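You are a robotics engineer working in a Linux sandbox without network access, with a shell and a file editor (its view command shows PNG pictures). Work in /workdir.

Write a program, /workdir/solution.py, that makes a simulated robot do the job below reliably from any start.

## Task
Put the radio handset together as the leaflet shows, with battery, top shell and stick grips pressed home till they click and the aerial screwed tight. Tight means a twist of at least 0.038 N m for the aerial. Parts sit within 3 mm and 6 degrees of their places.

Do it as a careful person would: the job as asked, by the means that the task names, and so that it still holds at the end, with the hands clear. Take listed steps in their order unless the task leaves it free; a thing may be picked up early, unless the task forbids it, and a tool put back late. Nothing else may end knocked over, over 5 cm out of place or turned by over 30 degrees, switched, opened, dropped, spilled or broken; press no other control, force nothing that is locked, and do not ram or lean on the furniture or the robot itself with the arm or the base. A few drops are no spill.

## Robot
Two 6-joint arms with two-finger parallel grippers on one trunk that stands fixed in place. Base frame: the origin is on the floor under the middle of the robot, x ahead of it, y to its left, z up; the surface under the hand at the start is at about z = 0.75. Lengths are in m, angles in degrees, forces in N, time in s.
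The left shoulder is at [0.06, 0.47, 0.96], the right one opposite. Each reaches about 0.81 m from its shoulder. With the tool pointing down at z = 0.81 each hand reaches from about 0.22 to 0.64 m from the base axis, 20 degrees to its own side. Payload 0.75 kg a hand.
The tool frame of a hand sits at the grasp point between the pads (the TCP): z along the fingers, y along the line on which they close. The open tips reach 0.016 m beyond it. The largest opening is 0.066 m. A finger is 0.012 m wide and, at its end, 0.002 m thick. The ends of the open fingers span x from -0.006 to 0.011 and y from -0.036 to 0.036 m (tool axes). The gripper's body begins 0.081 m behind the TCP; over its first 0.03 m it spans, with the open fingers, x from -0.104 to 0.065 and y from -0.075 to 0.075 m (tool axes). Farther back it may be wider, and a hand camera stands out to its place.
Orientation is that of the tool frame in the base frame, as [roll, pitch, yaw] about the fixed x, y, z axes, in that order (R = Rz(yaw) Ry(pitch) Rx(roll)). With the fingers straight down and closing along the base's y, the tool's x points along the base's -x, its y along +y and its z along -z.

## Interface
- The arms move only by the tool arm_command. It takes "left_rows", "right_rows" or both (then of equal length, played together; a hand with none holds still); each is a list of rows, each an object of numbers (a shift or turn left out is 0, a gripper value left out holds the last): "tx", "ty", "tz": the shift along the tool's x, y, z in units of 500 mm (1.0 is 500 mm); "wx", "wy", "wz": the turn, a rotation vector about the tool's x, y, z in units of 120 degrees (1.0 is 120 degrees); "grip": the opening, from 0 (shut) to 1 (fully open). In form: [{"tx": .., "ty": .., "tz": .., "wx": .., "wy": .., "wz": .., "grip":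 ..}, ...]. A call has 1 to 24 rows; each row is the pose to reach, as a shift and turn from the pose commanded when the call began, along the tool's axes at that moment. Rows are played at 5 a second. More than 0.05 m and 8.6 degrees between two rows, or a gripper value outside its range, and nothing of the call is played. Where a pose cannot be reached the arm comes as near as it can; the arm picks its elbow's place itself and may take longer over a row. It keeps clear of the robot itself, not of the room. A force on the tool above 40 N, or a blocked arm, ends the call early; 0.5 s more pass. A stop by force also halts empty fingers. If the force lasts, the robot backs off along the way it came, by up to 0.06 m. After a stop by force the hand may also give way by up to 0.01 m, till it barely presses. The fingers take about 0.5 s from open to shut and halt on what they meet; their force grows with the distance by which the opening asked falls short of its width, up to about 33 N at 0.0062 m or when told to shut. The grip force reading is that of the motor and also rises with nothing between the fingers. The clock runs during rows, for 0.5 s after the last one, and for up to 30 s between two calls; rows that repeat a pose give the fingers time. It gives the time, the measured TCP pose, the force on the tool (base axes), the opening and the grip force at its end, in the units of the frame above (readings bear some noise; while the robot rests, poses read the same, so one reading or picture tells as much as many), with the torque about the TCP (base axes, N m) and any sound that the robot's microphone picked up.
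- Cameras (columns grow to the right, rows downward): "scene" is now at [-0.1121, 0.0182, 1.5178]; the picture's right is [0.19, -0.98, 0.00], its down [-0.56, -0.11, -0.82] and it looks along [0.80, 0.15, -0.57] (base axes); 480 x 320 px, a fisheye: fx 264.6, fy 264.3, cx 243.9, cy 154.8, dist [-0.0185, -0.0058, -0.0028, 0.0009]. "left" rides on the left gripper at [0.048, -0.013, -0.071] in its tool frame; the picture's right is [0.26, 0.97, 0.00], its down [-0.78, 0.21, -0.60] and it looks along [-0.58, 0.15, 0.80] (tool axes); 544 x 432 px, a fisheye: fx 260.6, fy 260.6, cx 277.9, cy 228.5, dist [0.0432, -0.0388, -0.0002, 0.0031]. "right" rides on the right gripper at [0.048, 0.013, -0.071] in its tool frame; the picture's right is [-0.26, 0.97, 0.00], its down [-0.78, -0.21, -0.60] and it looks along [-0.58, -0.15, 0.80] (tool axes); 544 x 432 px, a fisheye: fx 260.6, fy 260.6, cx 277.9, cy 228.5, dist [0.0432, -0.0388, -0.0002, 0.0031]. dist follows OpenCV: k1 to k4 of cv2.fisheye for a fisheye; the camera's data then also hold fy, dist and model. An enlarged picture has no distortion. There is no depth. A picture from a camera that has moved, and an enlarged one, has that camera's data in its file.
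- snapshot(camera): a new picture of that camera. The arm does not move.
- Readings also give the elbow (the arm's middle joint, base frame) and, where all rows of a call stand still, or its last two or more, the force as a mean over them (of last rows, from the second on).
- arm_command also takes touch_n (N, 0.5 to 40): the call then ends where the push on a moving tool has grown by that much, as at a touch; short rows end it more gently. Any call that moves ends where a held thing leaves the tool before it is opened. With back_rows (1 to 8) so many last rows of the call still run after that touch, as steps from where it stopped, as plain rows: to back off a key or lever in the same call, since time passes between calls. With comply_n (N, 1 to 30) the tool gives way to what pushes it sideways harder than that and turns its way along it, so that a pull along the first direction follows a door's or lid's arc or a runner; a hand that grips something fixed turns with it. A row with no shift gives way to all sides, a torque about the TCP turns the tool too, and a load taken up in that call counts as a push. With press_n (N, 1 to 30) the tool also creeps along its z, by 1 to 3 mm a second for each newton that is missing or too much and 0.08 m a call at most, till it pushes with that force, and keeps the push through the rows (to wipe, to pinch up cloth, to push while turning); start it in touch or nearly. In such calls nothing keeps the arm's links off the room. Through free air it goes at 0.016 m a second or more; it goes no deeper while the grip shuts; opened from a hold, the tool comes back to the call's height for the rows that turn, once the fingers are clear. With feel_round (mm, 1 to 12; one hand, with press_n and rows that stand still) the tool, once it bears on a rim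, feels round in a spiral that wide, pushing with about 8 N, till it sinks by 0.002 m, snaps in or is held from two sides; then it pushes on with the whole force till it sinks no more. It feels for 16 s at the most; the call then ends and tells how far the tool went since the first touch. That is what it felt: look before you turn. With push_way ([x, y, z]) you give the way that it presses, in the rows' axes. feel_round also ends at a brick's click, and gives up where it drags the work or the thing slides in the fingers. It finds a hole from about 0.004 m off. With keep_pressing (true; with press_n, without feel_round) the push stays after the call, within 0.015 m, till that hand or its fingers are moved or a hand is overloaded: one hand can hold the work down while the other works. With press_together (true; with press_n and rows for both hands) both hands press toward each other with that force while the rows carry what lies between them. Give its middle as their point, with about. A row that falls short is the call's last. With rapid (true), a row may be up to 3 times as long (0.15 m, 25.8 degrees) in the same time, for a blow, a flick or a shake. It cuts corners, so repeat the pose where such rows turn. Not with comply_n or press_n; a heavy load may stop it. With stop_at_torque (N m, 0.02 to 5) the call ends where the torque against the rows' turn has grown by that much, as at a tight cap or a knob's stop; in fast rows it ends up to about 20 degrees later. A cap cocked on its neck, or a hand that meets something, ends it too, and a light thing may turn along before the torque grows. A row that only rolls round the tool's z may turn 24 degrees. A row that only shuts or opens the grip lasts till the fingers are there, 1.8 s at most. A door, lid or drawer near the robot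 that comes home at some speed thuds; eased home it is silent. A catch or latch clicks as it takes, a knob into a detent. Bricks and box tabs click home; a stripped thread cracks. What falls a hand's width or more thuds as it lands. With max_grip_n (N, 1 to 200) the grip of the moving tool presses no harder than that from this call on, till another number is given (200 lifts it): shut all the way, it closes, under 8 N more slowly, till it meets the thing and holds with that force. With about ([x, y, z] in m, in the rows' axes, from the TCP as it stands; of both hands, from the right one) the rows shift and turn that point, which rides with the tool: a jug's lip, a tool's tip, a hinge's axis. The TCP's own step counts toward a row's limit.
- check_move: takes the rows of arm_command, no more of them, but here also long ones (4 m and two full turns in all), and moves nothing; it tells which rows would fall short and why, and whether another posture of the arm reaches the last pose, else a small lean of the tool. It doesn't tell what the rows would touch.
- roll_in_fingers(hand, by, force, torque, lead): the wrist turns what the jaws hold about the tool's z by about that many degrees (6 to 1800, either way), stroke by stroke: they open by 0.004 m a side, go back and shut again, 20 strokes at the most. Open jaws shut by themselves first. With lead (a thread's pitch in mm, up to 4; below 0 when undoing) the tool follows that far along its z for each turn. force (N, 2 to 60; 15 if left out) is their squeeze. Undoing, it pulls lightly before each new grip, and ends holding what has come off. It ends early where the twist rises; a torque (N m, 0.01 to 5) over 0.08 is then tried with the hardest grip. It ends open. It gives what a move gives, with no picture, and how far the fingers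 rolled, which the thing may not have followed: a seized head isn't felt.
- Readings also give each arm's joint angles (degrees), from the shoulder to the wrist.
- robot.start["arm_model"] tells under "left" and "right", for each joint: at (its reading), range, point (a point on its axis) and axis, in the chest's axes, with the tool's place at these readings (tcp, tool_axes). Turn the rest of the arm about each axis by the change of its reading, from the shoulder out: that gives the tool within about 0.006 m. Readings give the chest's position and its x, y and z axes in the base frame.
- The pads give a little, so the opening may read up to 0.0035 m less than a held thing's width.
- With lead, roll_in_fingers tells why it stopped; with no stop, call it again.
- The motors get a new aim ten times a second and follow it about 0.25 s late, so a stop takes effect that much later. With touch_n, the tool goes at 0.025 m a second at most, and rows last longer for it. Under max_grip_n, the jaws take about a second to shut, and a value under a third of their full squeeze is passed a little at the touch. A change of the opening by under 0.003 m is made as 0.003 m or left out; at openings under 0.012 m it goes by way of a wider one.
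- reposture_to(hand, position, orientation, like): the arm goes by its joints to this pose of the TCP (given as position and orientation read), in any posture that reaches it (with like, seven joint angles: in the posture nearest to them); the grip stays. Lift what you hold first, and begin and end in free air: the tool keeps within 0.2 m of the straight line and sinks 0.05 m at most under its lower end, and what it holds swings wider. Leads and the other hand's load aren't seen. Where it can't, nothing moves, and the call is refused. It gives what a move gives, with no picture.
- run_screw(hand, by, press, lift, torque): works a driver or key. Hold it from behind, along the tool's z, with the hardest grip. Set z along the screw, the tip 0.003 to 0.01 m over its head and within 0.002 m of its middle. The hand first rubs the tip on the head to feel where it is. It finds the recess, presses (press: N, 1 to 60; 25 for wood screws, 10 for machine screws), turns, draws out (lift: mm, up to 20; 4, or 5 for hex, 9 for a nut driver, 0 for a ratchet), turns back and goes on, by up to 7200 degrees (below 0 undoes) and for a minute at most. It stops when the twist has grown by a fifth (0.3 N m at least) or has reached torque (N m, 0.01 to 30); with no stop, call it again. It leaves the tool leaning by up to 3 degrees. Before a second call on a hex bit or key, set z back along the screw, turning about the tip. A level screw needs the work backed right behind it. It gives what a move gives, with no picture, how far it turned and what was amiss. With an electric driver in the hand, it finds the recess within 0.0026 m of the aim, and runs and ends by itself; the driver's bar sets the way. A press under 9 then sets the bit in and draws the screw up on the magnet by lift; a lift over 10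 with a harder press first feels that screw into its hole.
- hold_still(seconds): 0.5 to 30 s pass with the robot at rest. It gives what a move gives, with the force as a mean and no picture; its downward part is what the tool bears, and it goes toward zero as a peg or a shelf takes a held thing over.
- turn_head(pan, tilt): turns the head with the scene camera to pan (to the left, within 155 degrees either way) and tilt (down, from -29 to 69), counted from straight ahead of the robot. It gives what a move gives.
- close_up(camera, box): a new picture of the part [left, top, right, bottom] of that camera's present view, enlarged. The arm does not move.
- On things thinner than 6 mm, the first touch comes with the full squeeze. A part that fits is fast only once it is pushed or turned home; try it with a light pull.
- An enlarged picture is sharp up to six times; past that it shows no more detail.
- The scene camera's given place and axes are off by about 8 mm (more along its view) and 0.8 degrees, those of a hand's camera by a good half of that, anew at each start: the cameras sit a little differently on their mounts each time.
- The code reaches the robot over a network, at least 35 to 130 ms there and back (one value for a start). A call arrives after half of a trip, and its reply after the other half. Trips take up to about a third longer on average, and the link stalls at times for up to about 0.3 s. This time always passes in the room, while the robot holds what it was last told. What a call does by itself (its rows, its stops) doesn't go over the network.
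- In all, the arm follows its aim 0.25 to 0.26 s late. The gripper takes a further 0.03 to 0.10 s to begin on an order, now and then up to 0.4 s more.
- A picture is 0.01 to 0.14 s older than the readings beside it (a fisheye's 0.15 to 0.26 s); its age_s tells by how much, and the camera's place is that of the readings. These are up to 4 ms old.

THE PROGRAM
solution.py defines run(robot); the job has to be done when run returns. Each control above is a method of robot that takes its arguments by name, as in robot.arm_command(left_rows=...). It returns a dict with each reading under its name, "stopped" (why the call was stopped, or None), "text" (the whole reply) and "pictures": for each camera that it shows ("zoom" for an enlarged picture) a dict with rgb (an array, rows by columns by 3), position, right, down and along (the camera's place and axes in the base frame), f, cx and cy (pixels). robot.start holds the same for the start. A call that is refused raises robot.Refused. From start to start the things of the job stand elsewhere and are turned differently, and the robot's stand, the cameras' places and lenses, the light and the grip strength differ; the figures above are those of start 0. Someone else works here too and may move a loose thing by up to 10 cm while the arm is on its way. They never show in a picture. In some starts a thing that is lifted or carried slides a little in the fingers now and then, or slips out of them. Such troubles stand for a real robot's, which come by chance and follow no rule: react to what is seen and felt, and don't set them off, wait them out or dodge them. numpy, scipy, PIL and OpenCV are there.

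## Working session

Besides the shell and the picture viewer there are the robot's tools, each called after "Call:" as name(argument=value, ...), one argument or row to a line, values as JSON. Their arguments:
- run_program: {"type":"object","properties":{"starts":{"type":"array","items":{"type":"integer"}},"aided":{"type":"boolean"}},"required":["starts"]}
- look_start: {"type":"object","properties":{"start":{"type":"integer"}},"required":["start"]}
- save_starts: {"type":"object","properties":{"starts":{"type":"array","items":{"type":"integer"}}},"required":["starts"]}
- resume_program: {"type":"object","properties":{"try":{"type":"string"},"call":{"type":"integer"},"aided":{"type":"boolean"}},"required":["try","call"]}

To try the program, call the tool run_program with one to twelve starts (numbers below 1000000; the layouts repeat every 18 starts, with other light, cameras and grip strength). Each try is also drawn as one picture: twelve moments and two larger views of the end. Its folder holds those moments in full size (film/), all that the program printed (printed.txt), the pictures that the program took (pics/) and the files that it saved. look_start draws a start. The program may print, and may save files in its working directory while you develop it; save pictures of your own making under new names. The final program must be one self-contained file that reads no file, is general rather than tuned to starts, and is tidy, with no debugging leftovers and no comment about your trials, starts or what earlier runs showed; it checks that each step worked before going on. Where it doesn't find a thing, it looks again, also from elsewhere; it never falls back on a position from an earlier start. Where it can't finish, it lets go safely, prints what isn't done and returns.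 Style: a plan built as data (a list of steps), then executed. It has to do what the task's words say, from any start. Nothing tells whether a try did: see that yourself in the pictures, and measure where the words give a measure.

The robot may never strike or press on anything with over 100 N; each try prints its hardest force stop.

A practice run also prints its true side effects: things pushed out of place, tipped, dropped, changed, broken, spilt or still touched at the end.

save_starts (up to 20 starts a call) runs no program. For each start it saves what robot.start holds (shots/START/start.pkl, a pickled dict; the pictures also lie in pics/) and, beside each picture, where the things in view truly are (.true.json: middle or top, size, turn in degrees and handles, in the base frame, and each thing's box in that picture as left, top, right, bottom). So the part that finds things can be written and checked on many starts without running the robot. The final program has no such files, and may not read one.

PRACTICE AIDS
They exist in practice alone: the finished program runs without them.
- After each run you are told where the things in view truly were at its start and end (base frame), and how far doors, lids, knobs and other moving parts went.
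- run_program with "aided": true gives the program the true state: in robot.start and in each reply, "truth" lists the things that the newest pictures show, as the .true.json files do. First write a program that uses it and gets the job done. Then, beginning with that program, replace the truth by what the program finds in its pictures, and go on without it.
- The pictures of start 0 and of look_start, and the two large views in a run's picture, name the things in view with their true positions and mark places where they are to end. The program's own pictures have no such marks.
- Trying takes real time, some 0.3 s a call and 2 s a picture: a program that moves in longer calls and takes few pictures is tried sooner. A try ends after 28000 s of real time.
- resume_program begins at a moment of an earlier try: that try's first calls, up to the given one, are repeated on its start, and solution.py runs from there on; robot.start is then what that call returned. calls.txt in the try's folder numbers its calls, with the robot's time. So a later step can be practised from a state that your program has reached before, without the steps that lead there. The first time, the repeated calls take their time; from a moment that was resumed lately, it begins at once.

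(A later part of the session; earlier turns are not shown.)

```bash
cd /workdir/dev; cat plan.py dbg.py fits.py truth.py
```

```text
from arm import *


# ---------------------------------------------------------------- what goes where

UP = np.array([0.0, 0.0, 1.0])


@dataclass(eq=False)
class Part:
    """A loose part and how to handle it. Lengths are in mm, in the part's own axes; the fingers close along its x."""
    name: str
    shape: Shape
    tint: tuple             # its red, green and blue as shares of those of the board's wood
    blanks: list            # boxes within which it has another colour
    width: float            # between the fingers
    pinches: list           # where the fingers hold it, with the side (1 or -1 along y) on which the camera is
    leans: range            # how far the hand may lean about the closing axis, in degrees
    rests: list             # roll and pitch in which it can lie, the upright first
    is_round: bool = False
    pose: np.ndarray = field(default=None, repr=False)

    def __post_init__(self):
        self.corners = np.concatenate(self.shape.corners)
        self.middle = (self.corners.min(0) + self.corners.max(0)) / 2
        self.cloud = np.r_[self.corners, self.shape.edges(np.ones(3))[0][::3]]
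        body = self.corners[self.corners[:, 2] < 0.025]
        self.centre, self.area = (body.min(0) + body.max(0)) / 2, np.prod(np.sort(np.ptp(body, axis=0))[1:])
        self.overhangs = np.ptp(body, axis=0).max() > 0.06
        self.attitudes = [rpy(*rest, yaw) for rest in self.rests for yaw in range(0, 360, 360 if self.is_round and rest[0] % 180 == 0 else 15)]
        self.spins = np.array([pose(R=rpy(yaw=a)) for a in range(0, 360, 15 if self.is_round else 360)])
        self.holds = np.array([pose(np.array(point) * MM, rpy(lean) @ rpy(yaw=-90 * side) @ DOWN) @ pose(-PAD)
                               for point, side in self.pinches for lean in self.leans])
        self.hold_costs = np.repeat([0.15 * (k // 2) for k in range(len(self.pinches))], len(self.leans))

    def resting(self, R, spot):
        """The pose in which the part lies, turned by R, with its middle over the spot."""
        return pose(spot - np.r_[(R @ self.middle)[:2], (self.corners @ R[2]).min()], R)

    def squared(self, T):
        """For a round part, the same pose with its x axis level."""
        if not self.is_round:
            return T
        axis = T[:3, 2]
        x = unit(np.cross(UP, axis) if abs(axis[2]) < 0.98 else np.cross((0, 1, 0), axis))
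        return pose(T[:3, 3], np.c_[x, np.cross(axis, x), axis])

    def coloured(self, T, shot, pixels):
        """At which of the pixels the part at pose T would show its colour."""
        eye = carry(inv(T), shot.T[:3, 3])
        rays = shot.ray(pixels) @ T[:3, :3] * 2
        shares = self.shape.first_hits(eye, eye + rays)
        points = (eye + np.minimum(shares, 1)[:, None] * rays) / MM
        return np.all([shares < 1] + [((points < low) | (points > high)).any(1) for low, high in self.blanks], axis=0)


def both_sides(*points):
    return [(point, side) for point in points for side in (1, -1)]


def stick_grip(name):
    shape = round_shape([(4.65, 0), (4.65, 8.9), (7.5, 8.9), (7.5, 16.45), (6, 18)])
    return Part(name, shape, (1.2, 1.28, 0.55), [], 15, [((0, 0, 13), 1)], range(-180, 180, 5), [(0, 0), (90, 0), (180, 0)], True)


def loose_parts():
    button = round_shape([(7.5, 0.2), (7.5, 1.7), (5.75, 1.8), (5.75, 6.8), (5.75, 16.8), (4.5, 18)])
    aerial = round_shape([(5.9, 0), (5.9, 21.6), (2.9, 25.9), (2, 25.9), (2, 111), (3.3, 111), (3.3, 115.5), (0.9, 117)], (0, 3, 5, 6))
    holes = [((-r, y - r, 13), (r, y + r, 15)) for y, r in ((2, 8.8), (-21, 5.6), (-44, 8.8))]
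    parts = [
        Part("battery", battery_shape(), (0.3, 1.0, 0.92), [((-15, 11.85, -1), (15, 25, 18))], 26,
             both_sides((0, -1, 9), (0, -7, 9), (0, 5, 9)), range(-180, 180, 5), [(0, 0), (180, 0), (0, 90), (0, -90), (90, 0)]),
        Part("circuit board", circuit_board_shape(), (0.24, 0.71, 0.62), [((-20, -40, 1.7), (20, 40, 30))], 19,
             [((-1.9, 23.5, 8), -1), ((-1.9, -23.5, 8), 1)], range(-35, 36, 5), [(0, 0)]),
        Part("lamp button", button, (1.3, 0.85, 0.44), [], 11.5, [((0, 0, 11), 1)], range(-180, 180, 5), [(0, 0), (96.5, 0), (180, 0)], True),
        Part("top shell", top_shell_shape(), (1.0, 0.36, 0.44), holes + [((-15, 17.2, 13), (15, 73.2, 15))], 54,
             both_sides(*[(0, y, 7.5) for y in (-5, -20, 10, -35, 25, 40)]), range(-35, 36, 5), [(0, 0)]),
        stick_grip("first stick grip"),
        stick_grip("second stick grip"),
        Part("aerial", aerial, (0.23, 0.25, 0.3), [((-9, -9, 25), (9, 9, 120))], 4,
             [((0, 2.9, 34), 1)], range(-110, 111, 5), [(0, 0), (91.3, 0)], True),
    ]
    return {part.name: part for part in parts}


# ---------------------------------------------------------------- room to move

BODY = body_points()


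class Relief:
    """The height of everything on the table, grown sideways by several margins."""
    CELL, CORNER, MARGINS = 0.002, np.array([0.0, -0.8]), (0, 2, 7, 13)

    def __init__(self, things, fixture):
        self.heights = np.full((450, 800), TABLE, np.float32)
        self.heights[:60, 220:580] = 1.15
        for shape, T in things:
            for corners, planes in zip(shape.corners, shape.solids):
                self.stamp(carry(T, corners), planes @ inv(T))
        self.grown = [cv2.dilate(self.heights, cv2.getStructuringElement(cv2.MORPH_ELLIPSE, (2 * m + 1,) * 2)) for m in self.MARGINS]
        self.far_edge = fixture[0, 3] + BOARD[:, 0].max() * MM

    def stamp(self, corners, planes):
        mask = np.zeros(self.heights.shape, np.uint8)
        cells = ((corners[:, :2] - self.CORNER) / self.CELL).astype(np.int32)
        cv2.fillConvexPoly(mask, cv2.convexHull(np.ascontiguousarray(cells[:, ::-1])), 1)
        i, j = np.nonzero(mask)
        roof = planes[planes[:, 2] > 0.2]
        top = -(((np.c_[i, j] + 0.5) * self.CELL + self.CORNER) @ roof[:, :2].T + roof[:, 3]) / roof[:, 2]
        self.heights[i, j] = np.maximum(self.heights[i, j], top.min(1, initial=corners[:, 2].max()))

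    def within_bounds(self, spot):
        return 0.1 < spot[0] < self.far_edge + 0.13 and abs(spot[1]) < 0.6

    def room(self, poses, points, margin):
        """How high the lowest of the points lies over what is under it, for each pose."""
        x, y, z = np.moveaxis(poses[..., :3, :3] @ points.T + poses[..., :3, 3:], -2, 0)
        i, j = (np.clip(((v - c) / self.CELL).astype(int), 0, n - 1) for v, c, n in zip((x, y), self.CORNER, self.heights.shape))
        return (z - self.grown[margin][i, j]).min(-1)

    def intrusion(self, poses):
        """How far the hand's body dips among whatever stands behind the board."""
        x, _, z = np.moveaxis(poses[..., :3, :3] @ BODY.T + poses[..., :3, 3:], -2, 0)
        return np.maximum(np.minimum(x - self.far_edge - 0.03, TABLE + 0.1 - z).max(-1), 0)


def within_reach(arm, T):
    """The pose, drawn in level toward the shoulder if the arm cannot stretch so far."""
    wrist, most = arm.linkage.wrist(inv(step(arm.errors[0])) @ T), 0.98 * (arm.linkage.upper + arm.linkage.fore)
    excess = np.linalg.norm(wrist[:2]) - math.sqrt(most ** 2 - wrist[2] ** 2)
    return shifted(T, -max(excess, 0) * unit(wrist * (1, 1, 0)))


def route(arm, goal, relief, points, lowest):
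    """Joint angles for a way up, across and down to the goal, as low as leaves the points of the tool frame room."""
    start, ways = arm.tool, []
    for height in np.arange(max(min(start[2, 3], goal[2, 3]), lowest), 1.07, 0.02):
        for back in (0, 0.05, 0.1):
            up, over = (within_reach(arm, shifted(T, (-back, 0, max(height - T[2, 3], 0)))) for T in (start, goal))
            rise = arm.line(up)
            cross = arm.line(over, start=rise[-1])
            path = rise + cross + arm.line(goal, start=cross[-1])
            wide, tight = (np.array([arm.tool_at(q) for q in part]) for part in (rise[-1:] + cross, path))
            ways.append((min(relief.room(wide, points, 3).min() - 0.015, relief.room(tight, points, 1).min()), path))
            if ways[-1][0] > 0:
                return path
    return max(ways, key=lambda way: way[0])[1]


def beyond(value, limit, scale):
    return (np.maximum(value - limit, 0) / scale) ** 2


def strain(arm, tools):
    """How awkward the poses are for the arm's joints; infinite where they are out of reach."""
    q = np.degrees(arm.joints_for(tools))
    elbow, roll, pitch, spin = q[..., 2] - math.degrees(arm.linkage.bend), np.abs(q[..., 3]), q[..., 4], np.abs(q[..., 5])
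    cost = beyond(-elbow, -45, 15) + beyond(elbow, 125, 10) + beyond(pitch, 105, 10) + beyond(-pitch, -40, 12) + beyond(spin, 140, 25)
    return np.where((elbow > 16) & (elbow < 150) & (pitch > 15) & (pitch < 120) & (roll < 110) & (spin < 168), cost, np.inf)


def approach_height(part, T):
    """How far over its grasp the hand is when it looks at the part."""
    return max(0.04, carry(T, part.corners)[:, 2].max() - carry(T, np.array(part.pinches[0][0]) * MM)[2] + 0.02)


def grasps(arm, part, holds, T, relief, lift, opening, guided=False):
    """For each of the holds of the part at pose T, what its best tool pose costs, and that pose."""
    tools = (part.squared(T) @ part.spins)[:, None] @ holds
    lean = np.degrees(np.arccos(np.clip(-tools[..., 2, 2], -1, 1)))
    cost = np.where((lean < 66) & (np.abs(tools[..., 2, 1]) < 0.45), (lean / 30) ** 2 + 10 * (np.abs(tools[..., 2, 1]) - np.abs(tools[..., 2, 1]).min()), np.inf)
    able = np.isfinite(cost)
    cost[able] += strain(arm, tools[able]) + 0.3 * strain(arm, pose(lift * UP) @ tools[able])
    able = np.isfinite(cost)
    if able.any():
        fingers = finger_points(opening)
        tight, near = (relief.room(tools[able], fingers, margin) for margin in (0, 1))
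        body, wide = (relief.room(tools[able], BODY, margin) for margin in (2, 3))
        crowding = (not guided) * np.minimum(beyond(-near, -0.002, 0.002), 1.5) + np.minimum(beyond(-wide, -0.012, 0.008), 1.5)
        cost[able] += np.where((tight > 0) & (body > 0.003), crowding + relief.intrusion(tools[able]) / 0.01, np.inf)
    cost += 0.03 * np.abs(arm.joints_for(tools)[..., 5])
    best = cost.argmin(0), np.arange(len(holds))
    return cost[best], tools[best]


def pick_opening(part):
    return min(part.width * MM + 0.016, OPENING)


def release_opening(part):
    return min(part.width * MM + 0.008, OPENING)


def rest_poses(part, fixture, relief):
    """Poses in which the part could be set down on free spots of the board. An upright part stays upright."""
    spots = [carry(fixture, (x, y, 0)) for x in (-0.12, -0.09, -0.065, 0.07, 0.1) for y in np.arange(-0.2, 0.21, 0.05)]
    poses = []
    for rest in part.rests[:1] if part.pose[2, 2] > 0.9 else part.rests:
        for yaw in range(0, 360, 360 if part.is_round and rest[0] % 180 == 0 else 30):
            poses += [part.resting(rpy(*rest, yaw), spot) for spot in spots]
    poses = np.array(poses)
    local = (inv(fixture) @ poses)[:, :2] @ np.c_[part.corners, np.ones(len(part.corners))].T / MM
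    on_board = ((local > BOARD.min(0)[:, None] + 4) & (local < BOARD.max(0)[:, None] - 4)).all((1, 2))
    return poses[on_board & (relief.room(poses, part.cloud, 2) > -0.001)]


@dataclass
class Move:
    """One carry: the arm takes the part with the tool at pick, and leaves the part at goal with the tool at place."""
    arm: Arm
    pick: np.ndarray
    place: np.ndarray
    goal: np.ndarray
    last: bool
    cost: float


RELAY_COST = 4.0


def next_move(arms, part, seat, entry, fixture, relief):
    """The first carry of the cheapest way to the seat, which may lead over one or two rests on the board."""
    def table(T, lift, opening, guided=False):
        found = [grasps(arm, part, part.holds, T, relief, lift, opening, guided) for arm in arms]
        return np.concatenate([cost + part.hold_costs / 2 for cost, _ in found]), np.concatenate([tools for _, tools in found])

    def move(way, goal, places, last):
        k = int(way.argmin())
        return Move(arms[k // len(part.holds)], picks[k], places[k], goal, last, way[k]) if np.isfinite(way[k]) else None

    start, picks = table(part.pose, approach_height(part, part.pose), pick_opening(part))
    end, places = table(seat, entry + 0.025, release_opening(part), True)
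    direct = start + 1.5 * end
    rests = rest_poses(part, fixture, relief) if direct.min() > RELAY_COST and np.isfinite(start).any() else []
    if not len(rests):
        return move(direct, seat, places, True)
    tables = [table(T, approach_height(part, T), pick_opening(part)) for T in rests]
    costs = np.array([cost for cost, _ in tables]) + 0.5 * (rests[:, 2:3, 2] < 0.9)
    to_go = (costs + 1.5 * end).min(1) + RELAY_COST
    to_go = np.minimum(to_go, (costs + (costs + to_go[:, None]).min(0)).min(1) + RELAY_COST)
    ways = start + costs + to_go[:, None]
    k = ways.min(1).argmin()
    return move(direct, seat, places, True) if direct.min() <= ways[k].min() else move(ways[k], rests[k], tables[k][1], False)
import pickle,time,sys,traceback
np.set_printoptions(precision=1,suppress=True,linewidth=200)
FITS=[]; OUT=open('log.txt','w'); RIG=[None]
def say(*a): print('%6.1f'%(RIG[0].readings['time'] if RIG[0] else 0),*a,file=OUT,flush=True)
def g6(A,B): return gap(A,B)*([1e3]*3+[57.3]*3)
def pack(s): return {k:(list(v) if isinstance(v,list) else v) for k,v in vars(s).items()}
_locate=locate
def locate(shape,T,shots,screens=(),*a,**k):
    r=_locate(shape,T,shots,screens,*a,**k); who=sys._getframe(1).f_code.co_name
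    s=shots[0]; FITS.append(dict(who=who,shape=pack(shape),guess=T,fit=r[0],share=r[1],screens=[(pack(a),b,c) for a,b,c in screens],rgb=cv2.imencode('.png',s.rgb)[1],f=s.f,cx=s.centre[0],cy=s.centre[1],T=s.T.copy(),time=RIG[0].readings['time']))
    if who not in('regard','find_handset','<listcomp>'): say('  fit',len(FITS)-1,who,'%.2f'%r[1],g6(T,r[0]))
    return r
_call=Rig.call
def call(self,name,**k):
    RIG[0]=self; r=_call(self,name,**k)
    extra=[l for l in r['text'].split('\n') if any(w in l.lower() for w in('sound','click','thud','crack','stop','short','heard','roll')) and 'stops so far' not in l]
    if extra: say('  TEXT',name,' / '.join(extra)[:500])
    return r
Rig.call=call
def wrap(cls,name,f):
    old=getattr(cls,name)
    def new(self,*a,**k):
        r=old(self,*a,**k); f(self,r,*a,**k); return r
    setattr(cls,name,new)
def before(cls,name,f):
    old=getattr(cls,name)
    def new(self,*a,**k):
        f(self,*a,**k); return old(self,*a,**k)
    setattr(cls,name,new)
def truth(*names):
    if 'truth' not in RIG[0].readings: return
    T=RIG[0].call('snapshot',camera='scene')['truth']; T=T['things'] if isinstance(T,dict) else T
    say('  TRUTH',[(o['name'][:6],o['centre'],o.get('yaw'),o.get('tilt')) for o in T if any(n[-6:] in o['name'] for n in names)])
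A3=lambda r:'%.1f %.1f %.1f'%(r[0]*1e3,r[1]*1e3,r[2])
wrap(Arm,'nudge',lambda s,r,T,p,*a:say('    n' if not a else '    d',s.miss(T,p)*1e3))
wrap(Arm,'push',lambda s,r,q,p,f:say('    push',f[-1],r,(carry(s.tool,p)-carry(s.tool_at(q),p))*1e3,'F',np.array(s.reading('wrist_force'))))
wrap(Arm,'grip',lambda s,r,o,**k:o or say('  grip %.1f -> %.1f  %.1f N'%(o*1e3,r*1e3,s.reading('grip_force'))))
wrap(Hand,'watch',lambda s,r,st,*a:say('  watch',len(FITS)-2,'%.2f %.2f'%(FITS[-2]['share'],FITS[-1]['share']),g6(s.handset@st.place,s.arm.tool@s.held),'in hand',s.held[:3,3]*1e3))
wrap(Hand,'check',lambda s,r,*a:say('  CHECK',A3(r),'handset %.2f'%FITS[-2]['share']))
wrap(Bench,'find',lambda s,r,p,*a:say(' find',p.name,r and ((inv(s.fixture)@p.pose)[:3,3]*1e3,Rotation.from_matrix(p.pose[:3,:3]).as_euler('xyz',degrees=True))))
lean=lambda T:'%.0f'%np.degrees(np.arccos(np.clip(-T[2,2],-1,1)))
before(Hand,'pick',lambda s,p,m:say(' MOVE',s.arm.side,m.last,'%.1f'%m.cost,'lean',lean(m.pick),lean(m.place)))
for n in('set_down','put_aside','drop_low','press_home','scan','inspect','screw','calibrate'): before(Hand,n,lambda s,*a,n=n:say(' >>',n,s.arm.side))
before(Hand,'screw',lambda s,*a:truth('aerial')); wrap(Hand,'screw',lambda s,r,*a:truth('aerial'))
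before(Job,'carry_out',lambda s,st:say('=====',st.action,st.part))
wrap(Bench,'seat',lambda s,r,p,*a:truth(p.name,'lower shell'))
_init=Failure.__init__
def _f(self,*a): _init(self,*a); say('  FAILURE',*a,'@',sys._getframe(1).f_code.co_name,sys._getframe(2).f_code.co_name,sys._getframe(3).f_code.co_name)
Failure.__init__=_f
_follow=Arm.follow
def follow(s,path,free=True):
    q=s.q; r=_follow(s,path,free)
    say('      J',s.side[0],'plan',(path[-1]-q)*1e3,'err',(s.q-path[-1])*1e3,'b',s.bias*1e3,'f',s.friction*1e3,int(free)); return r
Arm.follow=follow
wrap(Arm,'lower',lambda s,r,p,dd,*a:say('    lower %.1f short %.1f'%(dd*1e3,r*1e3)))
_run=run
def run(robot):
    try: _run(robot)
    except Exception: say(traceback.format_exc()[-1200:]); print('CRASH')
    finally: pickle.dump(dict(fits=FITS),open('log.pkl','wb'))
from dv import *
import glob
def load(run): return pickle.load(open(glob.glob(f'/workdir/runs/{run}')[0]+'/log.pkl','rb'))
def unpack(d): s=Shape(); s.__dict__.update(d); return s
def parts_of(e):
    sh=Shot(dict(rgb=cv2.imdecode(e['rgb'],1),f=e['f'],cx=e['cx'],cy=e['cy']),e['T']); return unpack(e['shape']),sh,[(unpack(a),b,c) for a,b,c in e['screens']]
if __name__=='__main__':
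    L=load(sys.argv[1])['fits']; ims=[]
    for a in sys.argv[2:]:
        im=None
        for i in a.rstrip('r').split('+'):
            e=L[int(i)]; shape,sh,scr=parts_of(e); im=bright(sh.rgb,0.7) if a.endswith('r') else overlay(shape,e['fit'],sh,scr,k=1,img=im)
        if sh.rgb.shape[0]!=480: im=np.ascontiguousarray(im[::-1,::-1])
        cv2.putText(im,a+' '+e['who'],(3,14),0,0.5,(255,255,0)); ims.append(im)
    tile(ims,min(3,len(ims)),rot=False)
from dv import *
from world import *
NAMES={'block battery':'battery','circuit board':'circuit board','lamp button':'lamp button','top shell':'top shell','aerial':'aerial'}
class Fake: pass
def rig_of(k):
    r=Fake(); r.start=pickle.load(open(f'/workdir/shots/{k}/start.pkl','rb')); return Rig(r)
def things_of(k):
    import glob
    out=[]
    for kk in [j for j in (0,1,2,3,4,5,6,7,8,9,10,11,12,13,14,15,16,17,18,19,20,33,37,55,119,1000,5003,77777) if j%18==k%18]:
        for f in glob.glob(f'/workdir/shots/{kk}/pics/*.true.json'):
            for t in json.load(open(f))['things']:
                if not any(o['name']==t['name'] and np.linalg.norm(np.subtract(o['centre'],t['centre']))<0.005 for o in out): out.append(t)
    return out
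if __name__=='__main__':
    for k in range(18):
        th=things_of(k); S=[t for t in th if t['name']=='lower shell'][0]['centre']
        print(k,S[:2],'; '.join(f"{t['name'][:12]} {np.round((np.subtract(t['centre'],[S[0],S[1],0.764]))*1e3).astype(int).tolist()} y{t.get('yaw',0):.0f} t{t.get('tilt')}" for t in th if t['name'] in('block battery','lamp button','top shell','stick grip','radio handset leaflet')))
def poses_from(th,parts):
    S=[t for t in th if t['name']=='lower shell'][0]['centre']; F=pose([S[0],S[1],0.764]); grips=['first stick grip','second stick grip']; leaf=None
    for t in th:
        n=NAMES.get(t['name']) or (grips.pop(0) if t['name']=='stick grip' and grips else None)
        if 'leaflet' in t['name']: leaf=pose([*t['centre'][:2],0.75],rpy(yaw=t['yaw']+90))
        if not n: continue
        p=parts[n]; c=np.array(t['centre'])
        if p.is_round: R=rpy(yaw=t['yaw'])@rpy(-t['tilt']) if t['tilt']>20 else np.eye(3); R=rpy(yaw=t['yaw']-90)@rpy(0,t['tilt']) if t['tilt']>20 else R
        else:
            R=rpy(yaw=t['yaw']+90)
            if t['tilt']>2:
                d=np.array([0,-1.,0]) if c[0]-S[0]<0.1 else unit([1,-1,0]); R=R@rpy(-t['tilt']*np.sign(R[:,1]@d))
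        p.pose=pose(c-R@p.middle,R)
    return F,leaf
SEATS={'battery':((0,48.8,2.8),4.5),'circuit board':((0,-21,10.8),5.7),'lamp button':((0,-21,14.9),6.2),'top shell':((0,0,13.7),9.3),'first stick grip':((0,2,30),10),'second stick grip':((0,-44,30),10),'aerial':((0,-69,27.3),7.3)}
```

```bash
cd /workdir; grep -v "      J" runs/028_start0/log.txt | cut -c1-150 | head -230
```

```text
   9.9   fit 0 find_fixture 0.84 [-4.3  0.8  7.9  0.1 -0.   0.5]
   9.9   fit 1 find_fixture 0.66 [ 0.4 -0.6 -1.8 -0.6 -0.2 -0.3]
   9.9 ===== click battery
   9.9  find battery (array([105.1, 115.9,   0.3]), array([   0. ,    0. , -118.7]))
   9.9  find circuit board (array([ 36. , 170.6,   6.7]), array([ 0. , -0. ,  0.2]))
   9.9  find lamp button (array([ 70.3, -63.3,   0.1]), array([-0., -0., -0.]))
   9.9  find top shell (array([-86.5, -27.1,   0.8]), array([ 0. , -0. , -6.7]))
   9.9  find first stick grip (array([-115.1, -173.7,    0.1]), array([-0., -0.,  0.]))
   9.9  find second stick grip (array([  -0.1, -307.8,  -13.7]), array([ 0.,  0., -0.]))
   9.9  find aerial (array([ -39.9, -222.6,    0.4]), array([ 0., -0.,  0.]))
   9.9  >> calibrate left
  39.4   fit 2 find_fingers 0.94 [-3.8  2.2 -2.9 -0.2 -0.1  0. ]
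  39.4   fit 3 calibrate 0.68 [-2.6 -7.6  0.5 -1.1  2.7  0.5]
  45.4   fit 4 calibrate 0.65 [ 0.8  0.2 -0.1 -0.7 -0.2 -0. ]
  54.0   fit 5 calibrate 0.67 [ 0.   0.  -0.3 -0.2  0.3 -0. ]
  60.4   fit 6 calibrate 0.61 [-0.3  0.2  0.7  0.6  0.8  0. ]
  60.4  MOVE left True 0.1 lean 0 0
  66.4   fit 7 sight 0.82 [-1.1  0.4  0.7  0.1  0.1 -0.3]
  69.4   fit 8 sight 0.73 [-0.3  0.1 -0.1  0.1 -0.1  0. ]
  73.5     n [ 1.4 -0.4  0.9]
  75.1     n [-0.4  0.3  0.7]
  76.3   grip 0.0 -> 25.3  32.7 N
  85.6   watch 9 0.74 0.69 [-0.8  0.3 24.1 -1.9  1.   0.4] in hand [ 2.4  0.3 22.1]
  88.6   watch 11 0.76 0.67 [ 1.4 -0.8 15.5 -0.2 -1.  -0.3] in hand [ 2.5 -0.  21.9]
  91.2   watch 13 0.74 0.66 [-1.1 -1.1 10.  -0.1 -0.2 -0.1] in hand [ 2.4 -0.1 21.9]
 101.4     lower 9.3 short 5.5
 102.6     push 9 True [-0.4  0.4 -0. ] F [-1.9  2.7  3.8]
 102.6   watch 15 0.73 0.58 [ 0.6 -2.7  7.4  1.9  0.2  0.2] in hand [ 2.8  0.  21.5]
 104.8   watch 17 0.69 0.57 [-0.3 -1.   8.9  2.1  0.4 -0.1] in hand [ 2.3 -0.  22. ]
 110.6     lower 7.9 short 1.3
 112.2     d [-0.7  1.1 -1.9]
 112.2   watch 19 0.77 0.60 [ 0.1 -0.1  2.1  2.3  0.5  0.3] in hand [ 2.5  0.  21.7]
 114.1     push 12 True [ 0.  -0.  -0.2] F [ 3.6 -3.4  7.3]
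 115.3     push 16 True [ 0.   0.1 -0.3] F [ 1.2  1.  10.3]
 116.5     push 20 True [ 0.1  0.4 -0.7] F [-3.4  2.3 13.8]
 117.6   TEXT arm_command heard: snap
 117.6     push 24 True [ 0.1  0.8 -1.9] F [-0.7  0.9 14.8]
 118.6   watch 21 0.79 0.60 [ 0.2  0.   0.6 -0.2  0.3  0.3] in hand [ 2.9  0.  21.6]
 123.0   fit 24 check 0.86 [ 0.3 -0.7  1.7 -1.5  0.8  0.4]
 123.0   CHECK 0.8 1.7 1.7 handset 0.63
 123.0   TRUTH [('block ', [0.365, 0.149, 0.776], -90.0, 0), ('top sh', [0.279, 0.073, 0.771], -97.0, 0), ('lower ', [0.365, 0.1, 0.781], -90.0, 0)]
 123.0 ===== lay circuit board
 132.6  MOVE left True 0.1 lean 0 0
 139.4   fit 25 sight 0.81 [-0.  -0.8  0.5 -0.4 -0.7  0. ]
 141.8   fit 26 sight 0.78 [-0.  -0.3 -0.1 -0.1  0.1  0. ]
 145.7   grip 0.0 -> 18.3  33.0 N
 152.5   watch 27 0.66 0.74 [ 4.3  3.1 25.6  0.7  0.4  0.9] in hand [26.5  1.8 20.6]
 155.6   watch 29 0.70 0.67 [-1.5 -1.5 13.  -0.1 -0.4 -0.2] in hand [26.5  1.8 20.5]
 158.2   watch 31 0.71 0.64 [ 0.2 -1.3  9.   0.2 -0.  -0.2] in hand [26.5  1.8 20.5]
 167.4     lower 6.4 short 2.0
 168.6     push 9 True [ 0.1  0.  -1.8] F [ 0.7 -1.   2.8]
 170.2     d [-0.7 -0.3 -1.2]
 170.2   watch 33 0.70 0.67 [ 0.3 -0.   1.2  0.2 -0.6 -0.1] in hand [26.5  1.8 20.5]
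 172.3     push 8 True [-0.9 -0.1 -1.1] F [ 1.  -0.4  3.9]
 173.2   watch 35 0.71 0.66 [-0.3 -0.   0.3  0.1 -0.2  0. ] in hand [26.5  1.9 20.5]
 177.6   fit 38 check 0.78 [-0.3 -0.1 -0.  -0.1 -0.1 -0.1]
 177.6   CHECK 0.3 -0.0 0.2 handset 0.63
 177.6   TRUTH [('circui', [0.365, 0.079, 0.789], -90.0, 0), ('top sh', [0.279, 0.073, 0.771], -97.0, 0), ('lower ', [0.365, 0.1, 0.781], -90.0, 0), (
 177.6 ===== lay lamp button
 185.3  MOVE left True 0.1 lean 5 5
 192.1   fit 39 sight 0.63 [-0.1  1.3  2.5  0.   0.  -0. ]
 194.7   fit 40 sight 0.64 [ 0.5 -0.6 -0.2 -0.1  0.  -0. ]
 198.7     n [-0.9 -0.   0.7]
 199.9   grip 0.0 -> 9.9  32.4 N
 205.5   watch 41 0.59 0.66 [ 0.3 -1.4 27.7 -0.1 -0.5 45.1] in hand [ 2.7  0.6 26. ]
 208.7   watch 43 0.61 0.63 [-0.4  0.2 13.3 -0.1 -0.2 45.4] in hand [ 2.5  0.6 26.3]
 211.4   watch 45 0.63 0.62 [ 0.3 -0.2  9.   0.1 -0.2 45.3] in hand [ 2.5  0.6 26.2]
 217.6     lower 6.2 short 1.2
 219.3     d [-0.8 -0.5 -0.3]
 219.3   watch 47 0.59 0.56 [ 0.   0.1  1.3 -0.  -0.5 45.3] in hand [ 2.9  0.5 25. ]
 221.5     push 8 True [-0.7  0.8 -1.1] F [-2.4  2.1  4.5]
 222.6   watch 49 0.58 0.55 [-0.5  0.7  1.   0.3 -0.6 45.3] in hand [ 3.1  0.5 24.5]
 227.2   fit 52 check 0.60 [-0.4  0.3  0.2 -0.1 -0.1 -0. ]
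 227.2   CHECK 0.4 0.2 0.1 handset 0.57
 227.2   TRUTH [('lamp b', [0.364, 0.08, 0.788], -40.0, 0), ('top sh', [0.279, 0.073, 0.771], -97.0, 0), ('lower ', [0.365, 0.1, 0.781], -90.0, 0)]
 227.2 ===== click top shell
 233.8  MOVE left True 0.1 lean 0 0
 241.0   fit 53 sight 0.97 [ 1.5 -0.8 -2.3 -0.  -0.2 -0.1]
 243.2   fit 54 sight 0.97 [ 0.7  0.3  0.   0.  -0.3  0.1]
 247.5     n [-0.4  1.1  1. ]
 249.1     n [-0.9  0.6 -0.4]
 250.8   grip 0.0 -> 53.4  33.4 N
 256.4   FAILURE the hand's camera does not find the handset @ find_handset watch new
 258.3  >> put_aside left
 258.3  >> set_down left
 266.2     lower 6.1 short 1.1
 277.5  find top shell (array([-91.9,   2.8,   0.9]), array([ 0. , -0. , -0.2]))
 277.5  MOVE left True 0.0 lean 0 0
 285.2   fit 59 sight 0.97 [ 2.6 -1.3 -2.5 -0.2 -0.3  0. ]
 287.5   fit 60 sight 0.97 [-0.3  0.9 -0.   0.1 -0.2 -0.1]
 291.5     n [0.3 0.1 0. ]
 292.6   grip 0.0 -> 53.4  32.8 N
 298.3   FAILURE the hand's camera does not find the handset @ find_handset watch new
 300.1  >> put_aside left
 300.1  >> set_down left
 307.7     lower 3.3 short 0.9
 318.8  find top shell (array([-95. ,   0.4,   0.5]), array([ 0. , -0. , -0.1]))
 318.8  MOVE left True 0.0 lean 0 0
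 326.9   fit 65 sight 0.97 [ 1.8 -0.  -2.1  0.  -0.3 -0. ]
 329.1   fit 66 sight 0.97 [ 0.  -0.7  0.2 -0.   0.   0.1]
 333.3     n [-0.3  0.1 -1.5]
 335.0     n [-0.4  0.3 -1.3]
 336.6     n [-0.6  1.2  0.6]
 337.8   grip 0.0 -> 53.4  33.4 N
 343.6   watch 67 0.91 0.75 [-0.1  2.9 30.1  1.   0.9 -0.2] in hand [ 9.1  0.4 20.9]
 346.7   watch 69 0.92 0.79 [-2.  -0.8 14.6 -0.6  0.2 -0. ] in hand [ 9.1  0.3 20.9]
 350.1   watch 71 0.92 0.83 [ 0.4 -1.3 15.3 -0.6  0.1 -0.2] in hand [ 9.1  0.3 20.9]
 360.0     lower 10.2 short -1.3
 361.8     d [ 0.3 -0.1 -1.6]
 361.8   watch 73 0.86 0.73 [ 0.2 -0.6  2.   0.5  0.5 -0. ] in hand [ 9.1  0.3 20.8]
 364.6     push 12 True [ 0.4 -0.1 -0.6] F [ 1.  -0.7  6.8]
 365.8     push 16 True [ 0.3 -0.  -0.8] F [ 1.2 -1.1 11.6]
 366.9     push 20 True [ 0.3  0.  -0.9] F [-4.5  3.5 13.5]
 368.1     push 24 True [ 0.1  0.1 -1.1] F [-3.8  4.  20.1]
 369.3   TEXT arm_command heard: snap
 369.3     push 28 True [ 0.2  0.3 -2.1] F [-1.2  2.1 20.6]
 370.2   watch 75 0.86 0.73 [ 0.  -0.3  0.3  0.1  0.9  0.1] in hand [ 9.   0.3 20.9]
 375.4   fit 78 check 0.93 [ 0.  -0.4  0.   0.1  0.7  0.1]
 375.4   CHECK 0.4 0.0 0.7 handset 0.70
 375.4   TRUTH [('top sh', [0.365, 0.1, 0.785], -90.0, 0), ('lower ', [0.365, 0.1, 0.781], -90.0, 0)]
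 375.4 ===== click first stick grip
 383.9  MOVE left True 0.1 lean 5 5
 391.6   fit 79 sight 0.74 [ 2.5  0.2 -1.1 -0.1 -0.1 -0. ]
 394.6   fit 80 sight 0.60 [-0.2  0.3 -1.4 -0.1 -0.1 -0.3]
 398.7     n [-0.7 -0.7 -1.1]
 400.3     n [ 0.   0.5 -0.3]
 401.4   grip 0.0 -> 13.5  32.7 N
 407.5   watch 81 0.79 0.75 [ 1.  -4.3 35.9 -0.6 -0.2 45.1] in hand [ 3.6  0.5 26.3]
 412.1   watch 83 0.78 0.75 [-1.7  1.9 17.4  0.1  0.3 44.9] in hand [ 3.6  0.5 26.4]
 416.3   watch 85 0.80 0.76 [-1.7  1.8 12.2  0.4  0.5 44.9] in hand [ 3.7  0.4 26.3]
 422.4     lower 6.5 short 2.1
 423.5     push 9 True [-0.8  1.7 -2.4] F [ 1.8 -0.9  3.7]
 425.3     d [ 1.1 -1.  -1.3]
 425.3   watch 87 0.81 0.75 [-0.7 -0.1  1.6  0.2  0.8 44.8] in hand [ 3.7  0.4 26.2]
 428.9     push 12 True [-0.   0.4 -0.2] F [ 0.  -1.   6.1]
 430.1     push 16 True [ 0.1  0.5 -0.4] F [ 1.8 -2.3 11.2]
 431.3   TEXT arm_command heard: snap
 431.3     push 20 True [ 0.8  0.3 -1.5] F [ 0.8 -2.1 15. ]
 432.3   watch 89 0.79 0.74 [ 0.6  0.1  1.4  0.3  0.7 44.7] in hand [ 3.6  0.4 26.2]
 438.1   fit 92 check 0.76 [ 0.  -0.   1.6 -0.3  0.2  0. ]
 438.1   CHECK 0.0 1.6 0.4 handset 0.80
 438.1   TRUTH [('top sh', [0.365, 0.1, 0.785], -90.0, 0), ('stick ', [0.365, -0.207, 0.759], -38.0, 0), ('stick ', [0.365, 0.102, 0.805], 59.0, 0), (
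 438.1 ===== click second stick grip
 445.9  >> calibrate right
 452.6   fit 93 find_fingers 0.93 [-5.5 -4.6  1.7  0.6 -0.2  0.2]
 452.6   fit 94 calibrate 0.71 [10.8 10.1  1.2  1.9 -2.  -2.2]
 462.5   fit 95 calibrate 0.71 [-0.5  0.9  0.1  0.1 -1.2 -0.1]
 474.4   fit 96 calibrate 0.79 [-0.7 -1.2  1.   0.4  0.7  0.1]
 484.3   fit 97 calibrate 0.67 [-0.4 -0.   0.2  0.3  0.   0.2]
 484.3  MOVE right True 0.7 lean 15 15
 497.2   fit 98 sight 0.87 [ 2.  -1.5  2.3 -0.1 -0.   9.3]
 500.5   fit 99 sight 0.86 [ 0.2  0.4 -0.  -0.1 -0.1 -7.6]
 505.1     n [-1.6 -1.4 -1.6]
 506.6     n [-0.1 -0.4 -1.2]
 508.2     n [-0.5 -0.9 -0.7]
 509.6   grip 0.0 -> 13.3  33.1 N
 521.1   watch 100 0.86 0.76 [  3.9  -0.2  26.8   0.3   0.9 149.5] in hand [ 4.9  0.1 28.8]
 525.8   watch 102 0.82 0.78 [ -0.    2.   13.5   0.2  -0.  149.6] in hand [ 4.9  0.  29. ]
 530.2   watch 104 0.81 0.77 [ -0.2  -1.3   9.9   0.2   0.8 149.7] in hand [ 4.9  0.  29.1]
 541.6     lower 1.3 short 1.0
 543.4     d [-0.6 -0.3 -2.3]
 543.4   watch 106 0.84 0.78 [ -0.3  -0.2   2.2   0.    0.1 149.4] in hand [ 5.   0.  28.9]
 547.0     push 12 True [-1.1 -1.7 -0.8] F [1.9 0.8 6.1]
 548.2     push 16 True [-0.9 -1.7 -1. ] F [ 8.2 13.8 11.2]
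 549.4     push 20 True [-0.9 -1.8 -1.1] F [ 9.  15.7 14. ]
 550.6   TEXT arm_command heard: snap
 550.6     push 24 True [-1.3 -2.4 -2.3] F [-0.6 -2.1 15.4]
 551.8   watch 108 0.83 0.77 [ -0.9  -0.9   1.6  -0.4  -2.4 149.5] in hand [ 4.3  0.1 29. ]
 558.1   fit 111 check 0.83 [-0.1 -0.1  0.5 -0.1  0.1  0. ]
 558.1   CHECK 0.1 0.5 0.2 handset 0.80
 558.1   TRUTH [('top sh', [0.365, 0.1, 0.785], -90.0, 0), ('stick ', [0.365, 0.055, 0.805], -147.0, 0), ('stick ', [0.365, 0.101, 0.805], 59.0, 0), (
 558.1 ===== lay aerial
 568.0  MOVE right True 0.3 lean 10 10
 574.9   fit 112 sight 0.89 [ 2.   0.1 -0.1 -0.1 -0.6 -1.2]
 578.2   fit 113 sight 0.84 [-0.2 -0.8  0.7 -0.  -0.   0. ]
 581.2   fit 114 sight 0.83 [-0.5 -0.9 -0.1  0.  -0.   4.7]
 585.7     n [-0.8 -1.5 -2.1]
 587.3     n [ 0.1 -0.3  1.6]
 588.9     n [-0.  -0.1 -0.5]
 590.1   grip 0.0 -> 2.5  33.1 N
 598.8   watch 115 0.68 0.67 [  2.3   2.   21.4   0.8   0.1 149.9] in hand [ 5.9 -0.  48.7]
 603.3   watch 117 0.71 0.65 [ -0.8  -2.1   8.5  -0.7   0.5 149.6] in hand [ 5.9 -0.1 48.6]
 607.7   watch 119 0.69 0.67 [ -2.3   0.4   5.5   0.3   0.6 149.5] in hand [ 5.9  0.  48.7]
 619.9     lower 6.4 short 0.2
 621.3     d [ 0.2 -0.  -1.7]
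 621.3   watch 121 0.69 0.68 [ -0.4  -0.1   0.8  -1.2  -0.  149.7] in hand [ 5.6 -0.1 48.7]
 625.5     push 8 True [-0.4 -0.5 -2.3] F [0.6 0.1 1.8]
 626.5   watch 123 0.72 0.64 [  0.1   0.1  -1.5  -0.5  -1.3 149.9] in hand [ 4.6 -0.  48.8]
 633.7   fit 126 check 0.94 [ 0.1  0.2 -1.5  0.  -0.  -0. ]
 633.7   CHECK 0.2 -1.5 0.1 handset 0.71
 633.7   TRUTH [('top sh', [0.365, 0.1, 0.785], -90.0, 0), ('aerial', [0.365, 0.031, 0.853], -135.0, 0), ('lower ', [0.365, 0.1, 0.781], -90.0, 0)]
 633.7 ===== screw aerial
 641.3   TRUTH [('aerial', [0.365, 0.031, 0.853], -135.0, 0)]
 641.3  >> screw left
 646.5   fit 128 centre_on 0.78 [-0.1 -0.1 -0.  -0.8 -0.  -0. ]
 652.2     n [ 1.2 -0.5 -0.5]
 653.8     n [ 0.7 -1.1 -0.2]
 655.4     n [ 0.1 -0.3 -0.2]
 659.4   grip 0.0 -> 5.5  32.8 N
 671.8   grip 0.0 -> 5.5  33.0 N
 680.7   TEXT arm_command left hand out of reach, approached as far as the arm can: row 11 (row 11: joint 6 at its end (1 is at the shoulder); short b
 681.9   grip 0.0 -> 5.5  33.6 N
 694.2   grip 0.0 -> 5.1  32.9 N
 705.9   TEXT arm_command left hand out of reach, approached as far as the arm can: row 11 (row 11: joint 6 at its end (1 is at the shoulder); short b
 705.9   TRUTH [('aerial', [0.365, 0.031, 0.853], -133.0, 0)]
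 705.9   TRUTH [('aerial', [0.365, 0.031, 0.853], -133.0, 0)]
 705.9  >> screw left
 707.0   TEXT arm_command left hand out of reach, approached as far as the arm can: row 1 (row 1: joint 6 at its end (1 is at the shoulder); short by 
 721.5   fit 130 centre_on 0.26 [ 0.3  0.3 -0.  -1.6 -0.3  0. ]
 721.5   FAILURE the aerial is not on its stud @ centre_on screw new
 724.8   TEXT arm_command left hand out of reach, approached as far as the arm can: row 7 (row 7: joint 6 at its end (1 is at the shoulder); short by 
 725.7   TEXT arm_command left hand out of reach, approached as far as the arm can: row 1 (row 1: joint 6 at its end (1 is at the shoulder); short by 
 732.8   TEXT arm_command left hand out of reach, approached as far as the arm can: row 5 (row 5: the arm is stretched; short by 0.04 m and 7.0 degree
 740.8   TEXT arm_command left hand out of reach, approached as far as the arm can: row 3 (row 3: joint 6 at its end (1 is at the shoulder); short by 
 745.2   TEXT arm_command left hand out of reach, approached as far as the arm can: row 19 (row 19: joint 6 at its end (1 is at the shoulder); short b
 747.5   TRUTH [('aerial', [0.365, 0.031, 0.853], -140.0, 0)]
 747.5  >> screw left
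 748.7   TEXT arm_command left hand out of reach, approached as far as the arm can: row 1 (row 1: joint 6 at its end (1 is at the shoulder); short by 
 755.6   fit 132 centre_on 0.64 [ 0.3  0.  -0.   0.2  0.3  0. ]
 759.5   TEXT arm_command left hand out of reach, approached as far as the arm can: row 3 (row 3: the arm would meet the robot's body; short by 0.04 m
 763.5   TEXT arm_command left hand out of reach, approached as far as the arm can: row 2 (row 2: the arm would meet the robot's body; short by 0.013 
 768.1     n [ 112.9 -302.5  119.2]
 769.2   TEXT arm_command left hand out of reach, approached as far as the arm can: row 2 (row 2: the arm would meet the robot's body; short by 0.023 
 776.3     n [  90.2 -208.8   16.6]
 779.7   TEXT arm_command left hand out of reach, approached as far as the arm can: row 13 (row 13: the arm would meet the robot's body; short by 0.00
 782.9     n [  13.7 -189.5  -13.7]
 785.4   grip 0.0 -> 0.0  23.1 N
 788.8     lower 3.0 short -57.2
 790.9   grip 0.0 -> 0.0  25.7 N
 794.5     lower 3.0 short -53.3
```

```bash
cd /workdir; ls runs/028_start0 | head -20; wc -l runs/028_start0/calls.txt; ls runs/028_start0/pics | wc -l; head -20 runs/028_start0/calls.txt | cut -c1-200; awk '{print $0}' runs/028_start0/calls.txt | grep -o -E "(arm_command|close_up|snapshot|turn_head)" | sort | uniq -c; ls -la --time-style=full-iso runs/028_start0/pics | awk '{print $7,$9}' | sed -n '4,30p'
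```

```text
calls.txt
film
film.png
log.pkl
log.txt
pics
printed.txt
solution.py
657 runs/028_start0/calls.txt
284
1 4.1 s arm_command
2 8.7 s arm_command
3 9.9 s turn_head
4 10.0 s snapshot
5 10.1 s close_up
6 12.4 s close_up
7 12.5 s close_up
8 15.0 s close_up
9 15.1 s close_up
10 17.0 s close_up
11 19.8 s close_up
12 22.1 s close_up
13 23.7 s close_up
14 24.5 s close_up
15 25.2 s close_up
16 34.3 s close_up
17 39.4 s arm_command
18 39.5 s close_up
19 39.7 s close_up
20 45.4 s arm_command
    517 arm_command
    117 close_up
     22 snapshot
      1 turn_head
00:00:00.000000000 000_left.json
00:00:00.000000000 000_left.png
00:00:00.000000000 000_right.json
00:00:00.000000000 000_right.png
00:00:00.000000000 000_scene.json
00:00:00.000000000 000_scene.png
00:00:00.000000000 005_scene.json
00:00:00.000000000 005_scene.png
00:00:00.000000000 006_zoom.json
00:00:00.000000000 006_zoom.png
00:00:00.000000000 007_zoom.json
00:00:00.000000000 007_zoom.png
00:00:00.000000000 008_zoom.json
00:00:00.000000000 008_zoom.png
00:00:00.000000000 009_zoom.json
00:00:00.000000000 009_zoom.png
00:00:00.000000000 011_zoom.json
00:00:00.000000000 011_zoom.png
00:00:00.000000000 012_zoom.json
00:00:00.000000000 012_zoom.png
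00:00:00.000000000 013_zoom.json
00:00:00.000000000 013_zoom.png
00:00:00.000000000 014_zoom.json
00:00:00.000000000 014_zoom.png
00:00:00.000000000 016_zoom.json
00:00:00.000000000 016_zoom.png
00:00:00.000000000 017_zoom.json
```

```bash
cd /workdir; grep -v "      J" runs/028_start1/log.txt | cut -c1-140 | sed -n '3,11p;52,120p'; cat dev/dv.py | head -60; grep -n "def \|spin\|24\b" dev/x4.py | head -30
```

```text
   9.3 ===== click battery
   9.3  find battery (array([-60.5, 209.9,   0.6]), array([ -0. ,   0. , 121.3]))
   9.3  find circuit board (array([ 35.8, 170.5,   7. ]), array([ 0. , -0. ,  0.2]))
   9.3  find lamp button (array([126.9,  82.5,  -5.7]), array([ 96.5,   0. , 102.8]))
   9.3  find top shell (array([  41.9, -226.4,    0.4]), array([ 0. , -0. , 14.7]))
   9.3  find first stick grip (array([ -96. , -134.2,    0.3]), array([-0., -0.,  0.]))
   9.3  find second stick grip (array([-120.2,  173.1,    0.2]), array([ 0., -0., -0.]))
   9.3  find aerial (array([ -40.2, -222.5,    0.4]), array([ 0., -0.,  0.]))
   9.3  >> calibrate left
 171.4     lower 4.6 short 0.6
 172.9     d [ 0.2 -0.2 -0.3]
 172.9   watch 33 0.80 0.70 [-0.2  0.   0.3  0.3  0.2 -0.1] in hand [26.  -1.7 23.9]
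 175.0     push 8 True [-0.2  0.7 -0.1] F [ 3.5 -4.1  4.7]
 175.9   watch 35 0.79 0.69 [-0.4  0.4  0.3  0.3  0.7 -0. ] in hand [26.1 -1.7 23.8]
 181.0   fit 38 check 0.83 [ 0.1 -0.1  0.3  0.1 -0.2  0.1]
 181.0   CHECK 0.2 0.3 0.3 handset 0.72
 181.0   TRUTH [('circui', [0.365, -0.021, 0.789], -90.0, 0), ('top sh', [0.407, -0.226, 0.771], -76.0, 0), ('lower ', [0.365, 0.0, 0.781], 
 181.0 ===== lay lamp button
 190.8  MOVE left False 13.1 lean 14 13
 203.1   fit 39 sight 0.48 [-1.4 -0.   0.5 -0.  -0.1 -0. ]
 205.7   fit 40 sight 0.33 [-0.6  0.5  1.2  0.  -0.1 -0. ]
 205.7   FAILURE the lamp button is not where it was @ sight pick new
 214.2  find lamp button (array([126.9,  82.5,  -5.7]), array([ 96.5,   0. , 102.7]))
 214.2  MOVE left False 13.1 lean 14 13
 225.8   fit 41 sight 0.49 [-1.   0.4  0.9  0.  -0.1  0. ]
 228.4   fit 42 sight 0.36 [-0.7 -0.3  0.5  0.  -0.1  0. ]
 228.4   FAILURE the lamp button is not where it was @ sight pick new
 237.0  find lamp button (array([127. ,  82.5,  -5.9]), array([ 96.5,  -0. , 102.8]))
 237.0  MOVE left False 13.1 lean 14 13
 248.7   fit 43 sight 0.47 [-1.2  0.2  0.8 -0.  -0.1  0. ]
 251.4   fit 44 sight 0.33 [-0.   0.4  0.2  0.  -0.1 -0. ]
 251.4   FAILURE the lamp button is not where it was @ sight pick new
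 260.0  find lamp button (array([127. ,  82.6,  -5.8]), array([ 96.5,   0. , 102.8]))
 260.0  MOVE left False 13.1 lean 14 13
 271.8   fit 45 sight 0.47 [-2.2  0.4  1.6  0.  -0.1 -0. ]
 274.4   fit 46 sight 0.35 [ 1.   0.2 -0.2  0.  -0.1  0. ]
 274.4   FAILURE the lamp button is not where it was @ sight pick new
 283.0  find lamp button (array([127.1,  82.6,  -6. ]), array([ 96.5,   0. , 102.7]))
 283.0  MOVE left False 13.1 lean 14 13
 294.8   fit 47 sight 0.48 [-1.9  0.4  1.   0.  -0.1  0. ]
 297.4   fit 48 sight 0.34 [ 0.5  0.2 -0.3 -0.  -0.1  0. ]
 297.4   FAILURE the lamp button is not where it was @ sight pick new
 305.9  find lamp button (array([126.9,  82.5,  -5.8]), array([ 96.5,   0. , 102.7]))
 305.9  MOVE left False 13.1 lean 14 13
 317.7   fit 49 sight 0.47 [-1.1  0.2  1.1 -0.  -0.1 -0.3]
 320.3   fit 50 sight 0.36 [-0.5  0.2  0.2  0.  -0.1  0. ]
 320.3   FAILURE the lamp button is not where it was @ sight pick new
 328.9  find lamp button (array([127. ,  82.5,  -5.8]), array([ 96.5,   0. , 102.8]))
 328.9  MOVE left False 13.1 lean 14 13
 340.9   fit 51 sight 0.47 [-1.1  0.3  1.1  0.  -0.1  0. ]
 343.8   fit 52 sight 0.35 [-0.9  0.3  0.4  0.  -0.1 -0. ]
 343.8   FAILURE the lamp button is not where it was @ sight pick new
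 352.3  find lamp button (array([126.9,  82.6,  -5.8]), array([ 96.5,   0. , 102.8]))
 352.3  MOVE left False 13.1 lean 14 13
 366.6   fit 53 sight 0.49 [-0.6  0.3  0.9  0.  -0.1 -0. ]
 369.7   fit 54 sight 0.34 [-0.9 -0.1  0.5 -0.  -0.1  0. ]
 369.7   FAILURE the lamp button is not where it was @ sight pick new
import sys,json,pickle
sys.path.insert(0,'/workdir/dev')
from geo import *
from PIL import Image
np.set_printoptions(precision=4,suppress=True,linewidth=170)
def loadpic(path):
    d=json.load(open(path+'.json')); d['rgb']=np.array(Image.open(path+'.png').convert('RGB')); return d
def overlay(shape,T,shot,screens=(),k=2,img=None,col=None):
    if img is None: img=cv2.resize((255*(shot.rgb/255.)**0.7).astype(np.uint8),None,fx=k,fy=k,interpolation=cv2.INTER_CUBIC)
    _,pts,px,nr=seen_edges(shape,T,shot,screens)
    if not len(px): return img
    pl,st=shot.edges_across(px,nr,3); miss,tr=nearest_edges(pl,st,0.8)
    for p,n,t in zip(px,nr,tr):
        c=(p+0.5)*k-0.5; d=n[::-1]*(-1,1)*1.5
        cv2.line(img,tuple(((c-d)*16).astype(int)),tuple(((c+d)*16).astype(int)),col or ((0,255,0) if t>0.3 else (255,0,255)),1,cv2.LINE_AA,4)
    return img
def tile(ims,cols,out='/workdir/m.png',rot=True):
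    h=max(i.shape[0] for i in ims); w=max(i.shape[1] for i in ims)
    M=np.zeros((h*((len(ims)+cols-1)//cols),w*cols,3),np.uint8)
    for k,i in enumerate(ims): M[(k//cols)*h:(k//cols)*h+i.shape[0],(k%cols)*w:(k%cols)*w+i.shape[1]]=i[::-1,::-1] if rot else i
    Image.fromarray(M).save(out)
def ortho(shots,T,z,xr,yr,s=8,grid=10):
    # rows: x decreasing, columns: y decreasing
    xs=np.arange(xr[1],xr[0],-1/s); ys=np.arange(yr[1],yr[0],-1/s)
    P=np.stack([np.tile(xs[:,None],(1,len(ys))),np.tile(ys[None],(len(xs),1)),np.full((len(xs),len(ys)),z)],-1)*MM
    out=np.zeros(P.shape,np.float32)
    for sh in shots:
        px=sh.project(carry(T,P)); m=sh.inside(px,1); out[m]=sh.sample(px)[m]
    out=(255*(out/255)**0.7).astype(np.uint8)
    for x in range(-200,200,grid):
        if xr[0]<x<xr[1]:
            r=int(round((xr[1]-x)*s)); out[r,::6]=(0,255,255); cv2.putText(out,str(x),(0,r),0,0.4,(255,255,0))
        if yr[0]<x<yr[1]:
            c=int(round((yr[1]-x)*s)); out[::6,c]=(0,255,255); cv2.putText(out,str(x),(c,10),0,0.4,(255,255,0))
    return out
def pnp(shot,obj,px,T0):
    from scipy.optimize import least_squares
    f=lambda x:(shot.project(carry(T0@step(x),np.array(obj)*MM))-px).ravel()
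    r=least_squares(f,np.zeros(6)); return T0@step(r.x),np.abs(r.fun).max()
def triang(shots,pxs,Ts):
    A=np.zeros((3,3)); b=np.zeros(3)
    for sh,p,T in zip(shots,pxs,Ts):
        d=T[:3,:3].T@sh.ray(p); o=carry(inv(T),sh.T[:3,3]); M=np.eye(3)-np.outer(d,d); A+=M; b+=M@o
    return np.linalg.solve(A,b)/MM
def mkshot(e,T=None):
    s=e['shot']; return Shot(dict(rgb=s['rgb'],f=s['f'],cx=s['cx'],cy=s['cy']),s['T'] if T is None else T)
def bright(rgb,g=0.45,k=1): return cv2.resize((255*(rgb/255.)**g).astype(np.uint8),None,fx=k,fy=k,interpolation=cv2.INTER_CUBIC)
def gridded(img,k,stepp=50):
    img=img.copy()
    for v in range(0,int(img.shape[0]/k),stepp):
        c=int((v+0.5)*k); img[c,::5]=(0,255,255); img[::5,c]=(0,255,255); cv2.putText(img,str(v),(c+2,12),0,0.4,(255,255,0)); cv2.putText(img,str(v),(2,c-2),0,0.4,(255,255,0))
    return img
1:def tr(rig,tag):
4:def run(robot):
28:        def to(deg,stepdeg=8,**o):
29:            base=a.aim; q6=np.degrees(a.linkage.inverse(base)[5]); d=deg-q6; n=min(int(abs(d)/stepdeg)+1,24)
33:        def yaw():
38:        def align():
50:        def tw(): 
60:        def tool(spin,lean=32): return pose(foot+[0,0,0.014],rpy(yaw=hd+spin)@rpy(0,-lean)@rpy(yaw=180)@DOWN)@pose(-PAD)
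```

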